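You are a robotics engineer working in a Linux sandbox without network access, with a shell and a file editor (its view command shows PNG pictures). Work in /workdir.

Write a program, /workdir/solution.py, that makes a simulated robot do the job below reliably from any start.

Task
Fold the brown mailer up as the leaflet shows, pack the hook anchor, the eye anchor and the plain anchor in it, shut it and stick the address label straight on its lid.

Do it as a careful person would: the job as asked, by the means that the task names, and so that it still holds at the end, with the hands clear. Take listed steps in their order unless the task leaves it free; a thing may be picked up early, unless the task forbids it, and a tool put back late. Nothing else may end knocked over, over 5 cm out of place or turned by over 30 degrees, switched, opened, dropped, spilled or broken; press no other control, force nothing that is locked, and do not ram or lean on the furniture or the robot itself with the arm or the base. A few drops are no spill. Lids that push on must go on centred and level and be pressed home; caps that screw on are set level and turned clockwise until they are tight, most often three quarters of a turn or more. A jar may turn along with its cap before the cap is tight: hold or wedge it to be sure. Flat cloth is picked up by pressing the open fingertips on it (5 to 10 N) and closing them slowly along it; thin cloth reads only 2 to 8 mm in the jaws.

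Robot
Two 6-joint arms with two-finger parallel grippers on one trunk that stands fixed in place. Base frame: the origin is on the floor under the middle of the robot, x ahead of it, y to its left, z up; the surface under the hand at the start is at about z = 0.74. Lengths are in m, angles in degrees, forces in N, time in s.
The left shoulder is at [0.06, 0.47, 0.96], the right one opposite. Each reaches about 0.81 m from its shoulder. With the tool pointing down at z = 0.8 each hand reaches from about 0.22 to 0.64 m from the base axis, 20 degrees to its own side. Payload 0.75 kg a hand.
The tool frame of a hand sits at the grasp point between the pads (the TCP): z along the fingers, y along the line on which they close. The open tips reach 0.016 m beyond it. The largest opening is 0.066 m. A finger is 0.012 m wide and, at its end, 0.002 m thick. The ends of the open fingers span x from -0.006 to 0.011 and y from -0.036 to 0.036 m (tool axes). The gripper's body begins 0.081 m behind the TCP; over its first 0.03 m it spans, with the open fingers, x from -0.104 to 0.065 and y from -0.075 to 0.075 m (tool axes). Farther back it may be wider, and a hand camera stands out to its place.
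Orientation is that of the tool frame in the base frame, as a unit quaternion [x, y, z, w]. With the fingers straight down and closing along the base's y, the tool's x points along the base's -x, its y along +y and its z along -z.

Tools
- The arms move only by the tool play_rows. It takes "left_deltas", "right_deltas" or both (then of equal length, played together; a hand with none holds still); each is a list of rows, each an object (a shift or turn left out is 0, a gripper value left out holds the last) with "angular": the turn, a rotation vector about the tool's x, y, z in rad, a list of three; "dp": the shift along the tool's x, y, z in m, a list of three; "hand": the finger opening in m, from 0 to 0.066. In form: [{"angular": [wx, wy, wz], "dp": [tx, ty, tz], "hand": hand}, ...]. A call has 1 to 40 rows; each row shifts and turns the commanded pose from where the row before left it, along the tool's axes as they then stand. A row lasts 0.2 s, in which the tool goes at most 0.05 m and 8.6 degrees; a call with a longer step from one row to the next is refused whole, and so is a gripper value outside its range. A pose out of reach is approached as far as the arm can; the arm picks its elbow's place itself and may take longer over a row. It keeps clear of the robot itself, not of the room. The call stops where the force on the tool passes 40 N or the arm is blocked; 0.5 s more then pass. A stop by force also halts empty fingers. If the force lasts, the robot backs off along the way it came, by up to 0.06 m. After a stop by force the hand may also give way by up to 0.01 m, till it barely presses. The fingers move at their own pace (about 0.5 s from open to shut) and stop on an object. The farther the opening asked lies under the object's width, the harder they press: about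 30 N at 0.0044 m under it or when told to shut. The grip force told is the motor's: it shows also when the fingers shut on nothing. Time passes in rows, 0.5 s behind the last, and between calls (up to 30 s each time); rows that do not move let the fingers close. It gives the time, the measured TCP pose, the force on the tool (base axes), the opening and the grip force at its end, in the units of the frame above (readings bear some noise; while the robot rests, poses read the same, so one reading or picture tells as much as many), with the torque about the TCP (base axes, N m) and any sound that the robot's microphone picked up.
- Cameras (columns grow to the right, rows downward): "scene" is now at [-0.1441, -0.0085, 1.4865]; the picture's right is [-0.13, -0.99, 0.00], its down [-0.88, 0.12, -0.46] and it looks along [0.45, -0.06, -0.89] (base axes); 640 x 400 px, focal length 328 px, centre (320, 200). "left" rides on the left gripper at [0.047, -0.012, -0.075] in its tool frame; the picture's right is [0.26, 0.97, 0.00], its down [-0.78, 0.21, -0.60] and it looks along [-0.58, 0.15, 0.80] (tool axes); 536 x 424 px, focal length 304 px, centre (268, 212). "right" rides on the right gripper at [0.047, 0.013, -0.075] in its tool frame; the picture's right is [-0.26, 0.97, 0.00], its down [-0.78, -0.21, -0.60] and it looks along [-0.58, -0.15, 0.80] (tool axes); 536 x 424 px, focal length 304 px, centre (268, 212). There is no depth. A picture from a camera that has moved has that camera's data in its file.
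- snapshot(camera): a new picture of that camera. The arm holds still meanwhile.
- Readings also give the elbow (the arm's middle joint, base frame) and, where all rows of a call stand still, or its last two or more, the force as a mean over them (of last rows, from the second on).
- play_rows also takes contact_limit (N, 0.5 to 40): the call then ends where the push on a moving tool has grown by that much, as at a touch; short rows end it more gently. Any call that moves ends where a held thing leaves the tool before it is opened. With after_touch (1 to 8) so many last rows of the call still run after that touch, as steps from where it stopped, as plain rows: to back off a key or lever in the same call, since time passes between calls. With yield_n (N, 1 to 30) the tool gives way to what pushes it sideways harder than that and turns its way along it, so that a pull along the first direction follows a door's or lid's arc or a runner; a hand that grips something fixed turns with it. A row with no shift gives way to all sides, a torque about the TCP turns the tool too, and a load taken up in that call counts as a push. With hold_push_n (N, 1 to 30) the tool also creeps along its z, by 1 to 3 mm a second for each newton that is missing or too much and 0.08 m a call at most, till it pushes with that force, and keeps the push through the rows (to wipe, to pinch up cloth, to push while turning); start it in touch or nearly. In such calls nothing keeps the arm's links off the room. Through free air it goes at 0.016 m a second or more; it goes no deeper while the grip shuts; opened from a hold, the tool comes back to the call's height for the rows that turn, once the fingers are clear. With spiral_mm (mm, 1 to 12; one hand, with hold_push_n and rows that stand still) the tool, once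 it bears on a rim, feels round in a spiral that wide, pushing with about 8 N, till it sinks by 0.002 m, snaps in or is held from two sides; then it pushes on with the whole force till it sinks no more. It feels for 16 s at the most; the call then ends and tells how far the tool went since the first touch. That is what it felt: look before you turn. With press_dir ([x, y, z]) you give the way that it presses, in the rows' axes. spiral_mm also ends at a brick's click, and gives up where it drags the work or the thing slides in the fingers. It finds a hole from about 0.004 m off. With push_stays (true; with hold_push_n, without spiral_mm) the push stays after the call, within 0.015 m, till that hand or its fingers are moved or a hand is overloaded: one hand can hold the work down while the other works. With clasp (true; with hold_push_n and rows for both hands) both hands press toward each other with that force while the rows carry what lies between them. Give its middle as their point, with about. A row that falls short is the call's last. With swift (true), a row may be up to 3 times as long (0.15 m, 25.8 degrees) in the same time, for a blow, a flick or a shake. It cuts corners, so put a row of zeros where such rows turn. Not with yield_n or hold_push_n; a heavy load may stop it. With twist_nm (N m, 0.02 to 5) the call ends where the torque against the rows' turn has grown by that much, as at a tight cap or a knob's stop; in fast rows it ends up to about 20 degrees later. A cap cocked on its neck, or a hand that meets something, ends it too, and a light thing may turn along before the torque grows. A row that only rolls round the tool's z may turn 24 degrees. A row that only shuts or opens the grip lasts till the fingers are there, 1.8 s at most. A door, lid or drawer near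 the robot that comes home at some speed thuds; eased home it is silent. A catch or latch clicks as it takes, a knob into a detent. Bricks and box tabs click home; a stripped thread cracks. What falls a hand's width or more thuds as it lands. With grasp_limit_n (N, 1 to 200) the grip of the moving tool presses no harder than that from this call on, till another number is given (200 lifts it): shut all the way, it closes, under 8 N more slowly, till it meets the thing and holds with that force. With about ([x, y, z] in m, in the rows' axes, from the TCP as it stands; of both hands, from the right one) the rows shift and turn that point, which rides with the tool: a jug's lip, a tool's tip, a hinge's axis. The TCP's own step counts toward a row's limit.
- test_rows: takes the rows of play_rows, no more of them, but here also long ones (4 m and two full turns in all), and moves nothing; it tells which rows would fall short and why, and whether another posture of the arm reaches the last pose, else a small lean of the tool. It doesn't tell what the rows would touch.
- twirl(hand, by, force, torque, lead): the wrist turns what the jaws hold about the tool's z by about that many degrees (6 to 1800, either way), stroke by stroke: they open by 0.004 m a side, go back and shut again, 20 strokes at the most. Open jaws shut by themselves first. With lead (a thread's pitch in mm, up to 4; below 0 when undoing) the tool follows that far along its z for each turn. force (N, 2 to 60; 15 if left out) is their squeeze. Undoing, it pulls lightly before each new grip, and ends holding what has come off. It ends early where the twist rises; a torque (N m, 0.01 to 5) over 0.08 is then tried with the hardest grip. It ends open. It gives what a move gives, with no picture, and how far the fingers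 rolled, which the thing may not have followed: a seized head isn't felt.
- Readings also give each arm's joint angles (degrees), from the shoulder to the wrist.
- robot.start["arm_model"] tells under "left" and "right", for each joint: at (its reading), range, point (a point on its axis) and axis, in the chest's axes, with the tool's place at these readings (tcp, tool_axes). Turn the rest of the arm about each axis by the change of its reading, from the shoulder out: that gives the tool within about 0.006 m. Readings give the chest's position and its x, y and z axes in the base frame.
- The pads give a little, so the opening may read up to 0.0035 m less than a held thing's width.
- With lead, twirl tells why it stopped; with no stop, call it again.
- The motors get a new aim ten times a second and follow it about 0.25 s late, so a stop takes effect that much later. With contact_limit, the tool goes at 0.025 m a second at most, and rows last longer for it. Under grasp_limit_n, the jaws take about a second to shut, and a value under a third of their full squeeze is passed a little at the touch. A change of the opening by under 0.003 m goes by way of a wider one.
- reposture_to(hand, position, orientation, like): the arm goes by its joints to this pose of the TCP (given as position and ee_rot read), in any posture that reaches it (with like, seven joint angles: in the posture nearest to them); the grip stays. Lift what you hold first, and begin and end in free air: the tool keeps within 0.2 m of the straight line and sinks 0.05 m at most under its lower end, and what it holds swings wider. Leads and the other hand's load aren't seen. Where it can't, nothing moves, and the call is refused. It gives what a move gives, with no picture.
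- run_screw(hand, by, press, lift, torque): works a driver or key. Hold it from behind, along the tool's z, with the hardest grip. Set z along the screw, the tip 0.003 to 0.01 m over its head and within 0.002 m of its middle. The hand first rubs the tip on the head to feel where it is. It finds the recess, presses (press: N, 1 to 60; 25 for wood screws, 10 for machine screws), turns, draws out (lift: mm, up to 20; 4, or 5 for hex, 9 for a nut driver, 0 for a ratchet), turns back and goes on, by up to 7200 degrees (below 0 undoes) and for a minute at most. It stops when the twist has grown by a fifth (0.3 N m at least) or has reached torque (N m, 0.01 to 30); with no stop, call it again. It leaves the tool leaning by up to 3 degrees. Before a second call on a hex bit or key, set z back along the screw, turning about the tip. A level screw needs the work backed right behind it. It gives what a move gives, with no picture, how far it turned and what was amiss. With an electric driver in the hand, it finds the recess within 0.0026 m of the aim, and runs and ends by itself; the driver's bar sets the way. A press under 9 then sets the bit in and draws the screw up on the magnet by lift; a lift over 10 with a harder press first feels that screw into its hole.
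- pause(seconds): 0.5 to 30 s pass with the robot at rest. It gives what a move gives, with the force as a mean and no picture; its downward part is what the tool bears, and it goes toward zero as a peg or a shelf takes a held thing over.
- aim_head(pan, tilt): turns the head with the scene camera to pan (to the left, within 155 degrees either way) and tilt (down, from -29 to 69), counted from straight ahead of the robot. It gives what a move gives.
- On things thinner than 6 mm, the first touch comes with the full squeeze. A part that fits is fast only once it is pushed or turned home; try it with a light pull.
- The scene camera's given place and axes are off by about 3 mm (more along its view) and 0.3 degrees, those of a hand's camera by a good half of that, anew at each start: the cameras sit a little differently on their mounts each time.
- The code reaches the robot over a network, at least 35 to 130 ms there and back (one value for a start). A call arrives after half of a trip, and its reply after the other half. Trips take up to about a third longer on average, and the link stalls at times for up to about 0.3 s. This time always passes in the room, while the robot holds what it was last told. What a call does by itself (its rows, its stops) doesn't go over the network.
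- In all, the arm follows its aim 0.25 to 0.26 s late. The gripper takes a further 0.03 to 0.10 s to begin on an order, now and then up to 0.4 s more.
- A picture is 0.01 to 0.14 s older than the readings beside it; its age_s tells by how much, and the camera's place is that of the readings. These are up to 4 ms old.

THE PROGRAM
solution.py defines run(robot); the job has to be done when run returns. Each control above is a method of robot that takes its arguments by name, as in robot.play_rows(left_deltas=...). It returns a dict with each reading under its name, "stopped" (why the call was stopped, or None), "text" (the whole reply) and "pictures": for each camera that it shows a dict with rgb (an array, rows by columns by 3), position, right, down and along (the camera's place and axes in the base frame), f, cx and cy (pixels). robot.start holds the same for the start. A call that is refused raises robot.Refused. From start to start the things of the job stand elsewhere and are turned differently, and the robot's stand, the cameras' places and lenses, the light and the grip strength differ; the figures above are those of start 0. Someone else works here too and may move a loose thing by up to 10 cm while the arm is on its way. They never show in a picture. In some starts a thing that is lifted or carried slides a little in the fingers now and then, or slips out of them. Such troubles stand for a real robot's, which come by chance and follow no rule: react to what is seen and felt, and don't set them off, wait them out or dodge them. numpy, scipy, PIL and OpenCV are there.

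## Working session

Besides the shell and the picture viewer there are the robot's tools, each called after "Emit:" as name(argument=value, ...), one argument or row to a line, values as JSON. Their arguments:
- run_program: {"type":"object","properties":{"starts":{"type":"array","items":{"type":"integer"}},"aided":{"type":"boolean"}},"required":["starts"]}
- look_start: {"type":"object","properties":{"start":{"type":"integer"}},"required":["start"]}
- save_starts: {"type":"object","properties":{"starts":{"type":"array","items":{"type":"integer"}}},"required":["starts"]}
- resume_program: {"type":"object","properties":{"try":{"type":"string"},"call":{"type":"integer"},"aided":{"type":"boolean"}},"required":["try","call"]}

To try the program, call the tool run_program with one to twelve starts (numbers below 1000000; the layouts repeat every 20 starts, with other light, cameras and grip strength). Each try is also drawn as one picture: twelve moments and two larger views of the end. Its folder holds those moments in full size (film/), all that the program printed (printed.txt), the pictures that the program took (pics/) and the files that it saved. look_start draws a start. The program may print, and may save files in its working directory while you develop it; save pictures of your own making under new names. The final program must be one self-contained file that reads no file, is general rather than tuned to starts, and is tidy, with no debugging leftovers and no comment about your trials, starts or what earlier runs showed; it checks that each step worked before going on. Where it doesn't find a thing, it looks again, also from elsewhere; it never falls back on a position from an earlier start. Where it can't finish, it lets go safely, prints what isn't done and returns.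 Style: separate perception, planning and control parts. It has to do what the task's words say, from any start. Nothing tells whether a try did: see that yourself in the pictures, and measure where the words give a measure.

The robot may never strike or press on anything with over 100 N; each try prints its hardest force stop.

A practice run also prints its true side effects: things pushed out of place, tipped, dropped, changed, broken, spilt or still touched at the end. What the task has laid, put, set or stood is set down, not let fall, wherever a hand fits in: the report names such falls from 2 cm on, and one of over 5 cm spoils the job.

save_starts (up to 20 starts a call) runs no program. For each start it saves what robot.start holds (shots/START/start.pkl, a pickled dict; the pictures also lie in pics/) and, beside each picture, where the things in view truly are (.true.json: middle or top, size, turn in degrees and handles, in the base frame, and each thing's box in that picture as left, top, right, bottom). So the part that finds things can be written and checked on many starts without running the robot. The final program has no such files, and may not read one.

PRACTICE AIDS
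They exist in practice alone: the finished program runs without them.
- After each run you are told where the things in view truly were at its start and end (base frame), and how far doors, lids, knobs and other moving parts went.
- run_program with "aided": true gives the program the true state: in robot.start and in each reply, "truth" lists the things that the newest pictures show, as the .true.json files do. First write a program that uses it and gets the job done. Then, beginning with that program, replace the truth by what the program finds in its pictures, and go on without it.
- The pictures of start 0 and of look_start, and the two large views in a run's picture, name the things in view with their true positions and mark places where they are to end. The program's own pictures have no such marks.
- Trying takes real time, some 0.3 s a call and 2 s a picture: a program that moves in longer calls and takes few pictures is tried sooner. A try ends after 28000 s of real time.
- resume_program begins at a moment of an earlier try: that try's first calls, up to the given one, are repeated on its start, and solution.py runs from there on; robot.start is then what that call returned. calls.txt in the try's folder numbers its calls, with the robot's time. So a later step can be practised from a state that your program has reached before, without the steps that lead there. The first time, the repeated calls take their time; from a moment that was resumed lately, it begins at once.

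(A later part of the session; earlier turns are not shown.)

```bash
cd /workdir; cat src/c_plan.py
```

```text
# ======================================================================================
# Planning: the hands' manoeuvres
# ======================================================================================

# A way point of the fingertips' midpoint; what is left out stays as it was. Speed is in
# mm a row, and force is what the tips are to exert there.
Way = namedtuple('Way', 'p R gap speed force', defaults=(None,) * 5)

# A manoeuvre of one hand, with the sign of its wrist's bend: the ways to where it looks,
# from there close to the work, of the work itself and away from it.
Plan = namedtuple('Plan', 'side wrist hover near work leave', defaults=((),) * 3)

OPEN = 66.0
LET_UP = Way(force=0 * Z)


def still(rows):
    return [Way()] * rows


def outward(side, tilt, roll, azimuth=0):
    """A hand that leans out to its own side, or by the azimuth toward the robot."""
    away = cos(azimuth) * side * V - sin(azimuth) * U
    return turn(np.cross(Z, away), tilt) @ turn(Z, side * roll) @ tool(Z, side * U)


def astride(side, tilt, pitch=0):
    """A hand that closes across a side wall, with its housing away from the lid."""
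    return turn(V, pitch) @ tool(lean(side * V, tilt), -V)


def plan_hold(side, u, v, tilt, closing=-V):
    """Holds the card down with the shut fingertips."""
    R = tool(lean(side * V, tilt), closing)
    return Plan(side, 1, [Way(vec(u, v, 95), R, 0)], [Way(vec(u, v, 20))],
                [Way(vec(u, v, 5), speed=5), Way(force=-18 * Z)],
                [LET_UP, Way(vec(u, v, 95), speed=20)])


def plan_nip(side, u, edge, angle, closing):
    """Bends up a flat edge: one fingertip stands on the card, the other presses on its rim."""
    out, heel, start = side * V, vec(u, side * (edge - 63), CARD), -2.6

    def way(tilt, span, height=0, **more):
        R = turn(np.cross(out, Z), tilt)
        return Way(heel + R @ out * span / 2 + height * Z, R @ tool(Z, closing), **more)

    return Plan(
        side, 1, [way(start, OPEN, 70, gap=OPEN), way(start, OPEN, 18)], [way(start, OPEN, 8)],
        [way(start, OPEN, 1, speed=3), Way(force=-15 * Z), way(start, 63, gap=54), *still(3),
         *[way(tilt, 62.5) for tilt in steps(start, angle, 3)], *still(20)],
        [Way(gap=OPEN), Way(), LET_UP, way(angle, 72, 22, speed=8), way(angle / 2, 62, 75)])


def plan_ear_nip(end):
    return plan_nip(RIGHT, 80 * end, 148, 30, V)


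def plan_side_nip(side):
    return plan_nip(side, -6, INNER_END, 38, -V)


# A wall's angle, its ear's, and the slant of the hand on the ear, while the wall is raised.
WALL_STATIONS = {
    FRONT: [(15, 45, 15), (30, 44, 25), (50, 32, 35), (70, 20, 45), (90, -4, 55), (110, -20, 55),
            (130, -28, 55), (156, -28, 55)],
    BACK: [(20, 42, 35), (35, 30, 35), (50, 18, 35), (70, 5, 35), (90, 0, 35), (110, -5, 35),
           (130, -15, 35), (140, -20, 35), (155, -28, 35)]}


def ear_grip(end, wall, ear, slant):
    place = folded(('ear', end, RIGHT), {WALLS[end]: wall, ('ear', end, RIGHT): ear})
    return place @ Pose(vec(80 * end, -118, CARD / 2), tool(end * sin(slant) * U - cos(slant) * V, Z))


def plan_ear_scoop(end):
    """Slips a finger under a wall's bent-up right ear, lifts the ear and pinches it."""
    first, gap = WALL_STATIONS[end][0], 36
    R = ear_grip(end, first[0] + (5 if end == BACK else 0), 45, first[2]).R

    def way(angle, radius, height=0, **more):
        finger = turn(-U, angle) @ vec(0, -radius, height) + vec(80 * end, -EAR_V, CARD / 2)
        return Way(finger + R[:, 1] * gap / 2, R, **more)

    return Plan(
        RIGHT, -end, [way(0, 65, 90, gap=gap), way(0, 65, 14)], [way(0, 65, 5)],
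        [way(0, 64, 2, speed=3), way(0, 48, 2, speed=3),
         *[way(angle, radius, -1.5, speed=6) for angle, radius in ((15, 45), (30, 38), (45, 24))],
         Way(ear_grip(end, 0, 48, 0).p, gap=4, speed=4), Way(*ear_grip(end, *first), 0, 4), *still(2)])


def plan_wall(end):
    """Swings a wall by its pinched ear so far over that it springs back to upright."""
    slant = WALL_STATIONS[end][-1][2]
    ways = [Way(*ear_grip(end, *station), speed=4) for station in WALL_STATIONS[end]]
    back = [Way(*ear_grip(end, wall, ear, slant), speed=6) for wall, ear in ((130, -20), (110, -10), (90, 0))]
    return Plan(RIGHT, -end, [ways[0]._replace(gap=0)], ways[1:3], ways[3:],
                back + [Way(gap=30), Way(), Way(back[-1].p - 50 * back[-1].R[:, 2], speed=10)])


def plan_ear(end, side):
    """Sweeps an ear into the box with the shut fingers, far enough for it to stay across."""
    angles = (-15, 30, 60, 90, 125, 150)
    table = {FRONT: ((5, 0, -5, -10, -10, -10), (40, 40, 40, 38, 35, 35), (24, 13, 6, 5, 6, 6)),
             BACK: ((0, 0, 10, 10, 20, 25), (45, 45, 45, 45, 50, 50), (22, 11, 7, 5, 3, 4))}[end]

    def way(angle, speed):
        azimuth, tilt, behind = (np.interp(angle, angles, row) for row in table)
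        swung = turn(Z, side * end * angle) @ vec(end * behind, side * 44, 16)
        return Way(vec(end * WALL_U, side * EAR_V, 0) + swung, outward(side, tilt, -60, azimuth),
                   speed=speed)

    start, out = way(-18, 9), side * V
    back = [way(angle, 15) for angle in (125, 100, 75, 60)]
    return Plan(
        side, -1, [Way(start.p + 30 * out + 80 * Z, start.R, OPEN), Way(start.p + 30 * out + 25 * Z)],
        [Way(start.p + 12 * out + 8 * Z, gap=0), Way(start.p)],
        [way(angle, 9) for angle in (0, 15, 30, 45, 60, 75, 90, 108, 125, 138, 150)],
        back + [Way(back[-1].p + 35 * out + 40 * Z), Way(vec(0, side * 190, 90))])


GRIP_U = -8             # where along a side wall it is handled


def finger_way(side, v, z, R, gap, speed=None, inner=False):
    """The way that puts the outer, or the inner, fingertip at a place across a side."""
    return Way(vec(GRIP_U, side * v, z) + (-1 if inner else 1) * side * R[:, 1] * gap / 2, R, gap, speed)


def plan_side_scoop(side):
    """Slips a finger under a side's bent-up end and stands the whole side up."""
    R = astride(side, 33)

    def way(angle, radius, speed):
        return finger_way(side, SIDE_V + radius * cos(angle) + 1.5 * sin(angle),
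                          1.5 + radius * sin(angle) - 1.5 * cos(angle), R, OPEN, speed)

    return Plan(
        side, -1, [finger_way(side, 230, z, R, OPEN) for z in (70, 25)],
        [finger_way(side, 228, 4, R, OPEN, 10)],
        [finger_way(side, 208, 4, R, OPEN, 4), way(8, 108, 6), way(15, 108, 6),
         *[way(angle, 106, 10) for angle in (25, 35, 45, 55, 65, 75, 83, 90)], *still(20)],
        [way(75, 106, 15), way(60, 106, 15), way(45, 106, 15), way(42, 135, 15)])


def plan_side_roll(side):
    """Rolls a side over the ears and down inside, and pinches its tabs home."""
    def way(v, z, tilt, gap, speed=6):
        R = outward(side, tilt, np.interp(v, (110, 205), (-90, -72)))
        return finger_way(side, v, z, R, gap, speed, inner=True)

    path = ((83, 98, 25, 52), (68, 88, 25, 52), (58, 76, 25, 54), (50, 62, 25, 57), (51, 45, 21, 54),
            (55, 28, 16, 50), (62, 19, 12, 43), (76, 22, 8, 28), (89, 30, 5, 12))
    return Plan(
        side, 1, [way(190, 140, 15, OPEN, 20), way(200, 110, 20, OPEN, 20)],
        [way(215, 100, 22, 52, 20), way(205, 60, 22, 52, 20)],
        [*[way(101 + 120 * cos(a), 120 * sin(a) - 18, 25, 52, 10) for a in (42, 55, 65, 78, 90)],
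         *[way(*station) for station in path],
         Way(vec(GRIP_U, side * 95, 30), astride(side, 5), 0), *still(2), Way(force=-8 * Z),
         Way(R=astride(side, 0)), Way(R=astride(side, -7)), Way()],
        [Way(gap=14, force=0 * Z), Way(R=astride(side, 0), gap=26),
         Way(vec(GRIP_U, side * 95, 90), speed=15)])


def plan_seat(side):
    """Presses a rolled side wall down on its top."""
    return Plan(side, 1, [Way(vec(GRIP_U, side * 95, 90), astride(side, 8), OPEN)],
                [Way(vec(GRIP_U, side * 92, 70), astride(side, 5), 3), Way()],
                [Way(vec(GRIP_U, side * 91, 61), speed=4), Way(force=-26 * Z), Way()],
                [LET_UP, Way(vec(GRIP_U, side * 95, 110))])


def plan_carry(side, path):
    """Pinches a rolled side wall and slides the mailer through poses in its own frame."""
    grip = Pose(vec(GRIP_U, side * 95, 34), astride(side, 0))
    return Plan(side, 1, [Way(grip.p + 56 * Z, grip.R, OPEN)],
                [Way(grip.p + 36 * Z, gap=26), Way(grip.p, speed=15)],
                [Way(gap=0), *still(2), *[Way(*pose @ grip, speed=12) for pose in path], Way()],
                [Way(gap=26), Way(), Way(path[-1](grip.p + 56 * Z), speed=15)])


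def plan_drag(side, path, facing):
    """Presses on the base and slides the mailer through poses in its own frame; `facing`
    is the robot's heading in that frame."""
    press = facing @ Pose(vec(-10, side * 80, CARD), astride(side, 20))
    points = [pose(press.p) for pose in [WORLD, *path]]
    ways = [Way(b, speed=8, force=-7 * Z + 3.5 * at_most(b - a, 1)) for a, b in zip(points, points[1:])]
    return Plan(side, 1, [Way(press.p + 90 * Z, press.R, 0)], [Way(press.p + 12 * Z)],
                [Way(press.p, speed=4), Way(force=-7 * Z), *ways, Way(), Way(force=-7 * Z)],
                [LET_UP, Way(points[-1] + 90 * Z, speed=20)])


def plan_pick(R, height):
    """Grips an anchor, in its own frame, whose axis lies at this height."""
    grip, back = vec(0, 0, max(height - 6, 3.5)), -R[:, 2]
    return Plan(RIGHT, 1, [Way(vec(25, 0, 100) + 30 * R[:, 0], R, OPEN)],
                [Way(grip + 35 * back, gap=36), Way(grip + 14 * back, speed=10)],
                [Way(grip, speed=4), Way(gap=0), *still(2)],
                [Way(grip + 20 * Z, speed=8), Way(grip + 80 * Z)])


# Where each anchor's middle is laid (u, v), and how far the hand leans from the lid for it.
BERTHS = {'hook': (29, -8, 25), 'eye': (-14, -8, 0), 'plain': (8, 25, 13)}


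def plan_put(anchor, closing, head):
    """Lays an anchor in the box, with its head toward the side `head`."""
    u, v, tilt = BERTHS[anchor.name]
    R, p = tool(lean(-U, tilt), closing), vec(u, v - head * (anchor.length / 2 - GRIP), 7)
    back = -R[:, 2]
    return Plan(RIGHT, 1, [Way(vec(-25, -260, 90), R), Way(vec(-25, -170, 90)), Way(p + 85 * back),
                           Way(p + 30 * back, speed=15)],
                [Way(p + 10 * back, speed=8)], [Way(p, speed=3), Way()],
                [Way(gap=24), Way(), Way(p + 40 * back, speed=10), Way(p + 95 * back),
                 Way(vec(-25, -170, 100)), Way(vec(-25, -260, 110))])


def lid_angles(tilt, wings=0, flap=0):
    """Crease angles with the lid tilted from upright toward shut."""
    back = np.interp(tilt, (-6, 5), (84, 90))
    return {'back': back, 'lid': tilt + 90 - back, 'flap': flap,
            ('wing', LEFT): wings, ('wing', RIGHT): wings}


def backed(pose, distance):
    return pose.p - distance * pose.R[:, 2]


def plan_wing_bend(side, tilt):
    """Pinches a wing of the lid and bends it in; the two hands take turns at going far."""
    def grip(angle):
        return folded(('wing', side), lid_angles(tilt, angle)) @ Pose(
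            vec(LID_U + 72, side * (WING_V + 28), CARD / 2), tool(cos(25) * U + sin(25) * side * V, -side * Z))

    angles = {LEFT: (20, 45, 50, 50, 50, 50, 85, 116, 116, 85, 58),
              RIGHT: (20, 50, 85, 116, 116, 85, 58, 58, 58, 58, 58)}[side]
    start = grip(0)
    return Plan(side, 1, [Way(backed(start, 60) + 20 * side * V, start.R, OPEN)],
                [Way(backed(start, 40), gap=40), Way(start.p, speed=15)],
                [Way(gap=0), *still(2), Way(force=-6 * Z), *[Way(*grip(a), speed=5) for a in angles]],
                [Way(gap=30, force=0 * Z), Way(), Way(backed(grip(58), 50), speed=15),
                 Way(vec(20, side * 200, 220), outward(side, 30, 0))])


def plan_flap(tilt):
    """Pinches the tuck flap and bends it, but no more than leaves it the spring that holds
    the lid shut."""
    def grip(angle):
        return folded('flap', lid_angles(tilt, 0, angle)) @ Pose(
            vec(FLAP_U + 24, -40, CARD / 2), tool(cos(25) * U - sin(25) * V, Z))

    start = grip(0)
    return Plan(RIGHT, 1, [Way(vec(40, -130, 240), start.R, OPEN), Way(backed(start, 42))],
                [Way(start.p, gap=40, speed=15)],
                [Way(gap=0), *still(2), Way(force=-7 * Z),
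                 *[Way(*grip(a), speed=5) for a in steps(0, 108, 15)], *still(20)],
                [*[Way(*grip(a), speed=8) for a in (90, 75, 58)], Way(gap=30, force=0 * Z), Way(),
                 Way(backed(grip(58), 45), speed=15), Way(vec(20, -200, 220), outward(RIGHT, 30, 0))])


def plan_wing_squeeze(side, tilt):
    """Squeezes a bent wing flat against the lid, so that it springs back to just past square."""
    def way(angle):
        places = fold(lid_angles(tilt, angle))
        point = places['lid'].inv(places['wing', side](vec(LID_U + 56, side * (WING_V + 34), -1)))
        gap = point[2] + np.interp(angle, (110, 150), (13, 2))
        hand = Pose(point - gap / 2 * Z, tool(cos(62) * U + sin(62) * side * V, -side * Z))
        return Way(*places['lid'] @ hand, gap, 5)

    start = way(55)
    return Plan(side, 1, [Way(vec(40, side * 180, 200), outward(side, 40, 0), OPEN),
                          Way(backed(start, 45), start.R)],
                [Way(backed(start, 15), gap=start.gap, speed=10)],
                [*map(way, (55, 65, 80, 95, 110, 130, 150, 165)), Way(gap=4), *still(15)],
                [*map(way, (150, 130, 110, 90)), Way(backed(way(90), 40), speed=15),
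                 Way(vec(20, side * 210, 200), outward(side, 30, 0))])


def plan_shut(tilt):
    """Swings the lid down with one finger behind it and one bending the flap in, then
    presses it home."""
    def hand(pitch):
        return turn(V, -pitch) @ tool(lean(-V, 18), -U)

    def cage(lid, flap, pitch, gap):
        point = folded('flap', lid_angles(lid, 0, flap))(vec(FLAP_U + 30, -10, 0))
        return Way(point - hand(pitch)[:, 1] * (gap / 2 + 1), hand(pitch), gap, 5)

    def press(lid, pitch, gap):
        point = folded('lid', lid_angles(lid))(vec(FLAP_U - 32, -10, 0))
        return Way(point + hand(pitch)[:, 1] * (gap / 2 + 1), hand(pitch), gap, 4)

    swing = ((tilt, 60, -4, 48), (5, 72, -4, 48), (15, 86, -4, 46), (25, 99, -4, 42), (35, 106, 0, 36),
             (50, 108, 10, 37), (60, 108, 18, 38), (66, 107, 22, 38), (71, 104, 24, 39))
    start, end = cage(*swing[0]), press(90, 0, 60)
    return Plan(RIGHT, 1, [Way(vec(50, -150, 225), hand(0), 48)],
                [start._replace(p=backed(start, 20), speed=25)],
                [*[cage(*station) for station in swing], press(72, 5, 45), press(76, 0, 60),
                 press(82, 0, 60), end, Way(force=-10 * Z), Way()],
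                [LET_UP, Way(end.p + 15 * Z, speed=4), Way(end.p + 50 * Z), Way(vec(-20, -190, 150))])


LID_TOP = 59.5
LABEL_SPOT = planar(0, -20)
LABEL_DIP, LABEL_AHEAD = 37, 27     # how a peeled label hangs, and its middle from the fingertips
SHOWN = vec(-14, -20, 125)          # where the fingertips hold it to be looked at


def dipping(angle):
    """A hand that points along x and down, and closes from above and below."""
    return tool(sin(angle) * Z - cos(angle) * U, -Z)


def plan_peel():
    """Pinches the label's free end, in the label's frame, and peels it up off the feeder."""
    return Plan(LEFT, -1, [Way(vec(-44, 0, 90), dipping(33), OPEN), Way(vec(-48, 0, 30))],
                [Way(vec(-43, 0, 16), gap=30, speed=10), Way(vec(-42, 0, 0), speed=8)],
                [Way(vec(-28, 0, 0), speed=5), Way(gap=0), *still(2)],
                [Way(vec(x, 0, z), speed=5) for x, z in ((-30, 12), (-36, 28), (-46, 48), (-60, 70))])


def plan_show():
    """The left hand holds the label over the lid, and the right hand's camera looks at it."""
    return (Plan(LEFT, -1, [Way(SHOWN + vec(0, 170, 15), dipping(32)), Way(SHOWN)]),
            Plan(RIGHT, 1, [Way(vec(35, -55, 175), outward(RIGHT, 12, 0), OPEN)]))


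def plan_lay(held):
    """Lays the label on the lid far end first; `held` is how it lies off in the fingers."""
    site = LABEL_SPOT @ held.inv
    R = site.R @ dipping(32)
    path = [site(vec(u, 0, z)) for u, z in ((-14, 110), (-14, 99), (-20, 88), (-24, 77), (-26, 67))]
    end = path[-1] - 4 * R[:, 1]
    return Plan(LEFT, -1, [Way(path[0] + 12 * Z, R)], [Way(path[0], speed=6)],
                [Way(p, speed=3) for p in path[1:]],
                [Way(end, gap=8), Way(), Way(end - 15 * site.R[:, 0], speed=3),
                 Way(end - 28 * site.R[:, 0] + 8 * Z, speed=3), Way(vec(-45, 60, 140)), Way(vec(-30, 200, 160))])


def dab(u, force):
    return [LET_UP, Way(LABEL_SPOT(vec(u, 0, LID_TOP + 6)), speed=10),
            Way(LABEL_SPOT(vec(u, 0, LID_TOP)), speed=4), Way(force=-force * Z), Way()]


def lifted(u):
    return [LET_UP, Way(LABEL_SPOT(vec(u, 0, LID_TOP + 7)), speed=7)]


def plan_tack():
    """Presses the laid part of the label on, and holds it while the other hand lets go."""
    R = outward(RIGHT, 38, 0, -15)
    return Plan(RIGHT, 1, [Way(LABEL_SPOT(vec(35, -50, 120)), R, 0)],
                [Way(LABEL_SPOT(vec(25, 0, 75)), speed=15)],
                dab(25, 8) + lifted(25) + dab(2, 10), lifted(2) + [Way(LABEL_SPOT(vec(10, -20, 100)))])


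def plan_smooth():
    """Presses the label on all over, from its far end."""
    work = []
    for gap in (10, 38):
        for u in steps(44, -35, 10):
            work += [Way(gap=gap), *dab(u, 11), *lifted(u)]
    return Plan(RIGHT, 1, [Way(LABEL_SPOT(vec(35, 0, 100)), astride(RIGHT, 0), 10)],
                [Way(LABEL_SPOT(vec(35, 0, 70)), speed=15)], work, [Way(vec(-20, -190, 150))])


# ======================================================================================
# Planning: where on the table the mailer is worked on
# ======================================================================================

MOUNTING_PLATE = Block(on_table(0, 0), vec(180, 700), 90)       # the robot's own


def stations(plan):
    """The fingertips' poses and gaps along a plan."""
    last, poses, gaps = Way(gap=0), [], []
    for way in (*plan.hover, *plan.near, *plan.work, *plan.leave):
        last = Way(*(old if new is None else new for old, new in zip(last, way)))
        if way.p is not None or way.R is not None:
            poses.append(Pose(last.p, last.R))
            gaps.append(last.gap)
    return poses, gaps


def within_reach(plan, frame, margin=3):
    poses = [frame @ pose for pose in stations(plan)[0]]
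    q = postures(plan.side, poses[0]).get(plan.wrist)
    return q is not None and follow(plan.side, q, poses, margin) is not None


def swept(plans):
    """Points that the hands pass through."""
    return np.vstack([pose(hand_points(gap)) for plan in plans for pose, gap in zip(*stations(plan))])


def card_points(angles):
    places = fold(angles)
    return np.vstack([places[name](np.linspace(a, b, 2 + int(np.linalg.norm(b - a) / 15)))
                      for name in NAMES for a, b, _ in MARKS[name]])


def clearance(points, obstacles):
    return min(obstacle.distance(points).min() for obstacle in obstacles)


def choose_site(here, wish, angles, plans, obstacles):
    """A place near the wished one with room and reach for the plans; None if here will do."""
    card, hands = card_points(angles), swept(plans)
    hands = np.unique(np.round(hands[hands[:, 2] < 110] / 3) * 3, axis=0)

    def cost(site):
        room = min(clearance(site(card), obstacles),
                   clearance(site(hands), [*obstacles, MOUNTING_PLATE]))
        off = np.r_[(site.p - wish.p)[:2] / (30, 45), wrap(site.yaw - wish.yaw) / 10]
        return off @ off + (max(14 - room, 0) / 4) ** 2

    def fits(site):
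        return all(within_reach(plan, site) for plan in plans)

    sites = sorted((on_table(wish.p[0] + x, wish.p[1] + y, wish.yaw + yaw) for x in range(-48, 49, 12)
                    for y in range(-72, 73, 8) for yaw in range(-20, 21, 5)), key=cost)
    best = next((site for site in sites[:150] if fits(site)), sites[0])
    return None if cost(here) < cost(best) + 1.5 and fits(here) else best


def choose_route(start, goal, angles, obstacles):
    """Poses by which the mailer slides to the goal: straight, or by a place to turn at."""
    card = card_points(angles)
    middle = planar(*(card.min(0) + card.max(0))[:2] * 0.3)

    def route(*via):
        poses = [pose @ middle for pose in (start, *via, goal)]
        return [pose @ middle.inv for pose in in_steps(poses, 25, 6)]

    def room(poses):
        return min(clearance(pose(card), obstacles) for pose in poses)

    enough = min(room([start, goal]) - 2, 8)
    if room(route()) >= enough:
        return route()
    pivots = [goal.p + vec(x, y, 0) for x in range(-30, 61, 30) for y in range(-90, 61, 30)]
    routes = [route(Pose(p, start.R), Pose(p, goal.R)) for p in pivots]
    return max(routes, key=lambda poses: min(room(poses), enough) - 0.1 * len(poses))
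```

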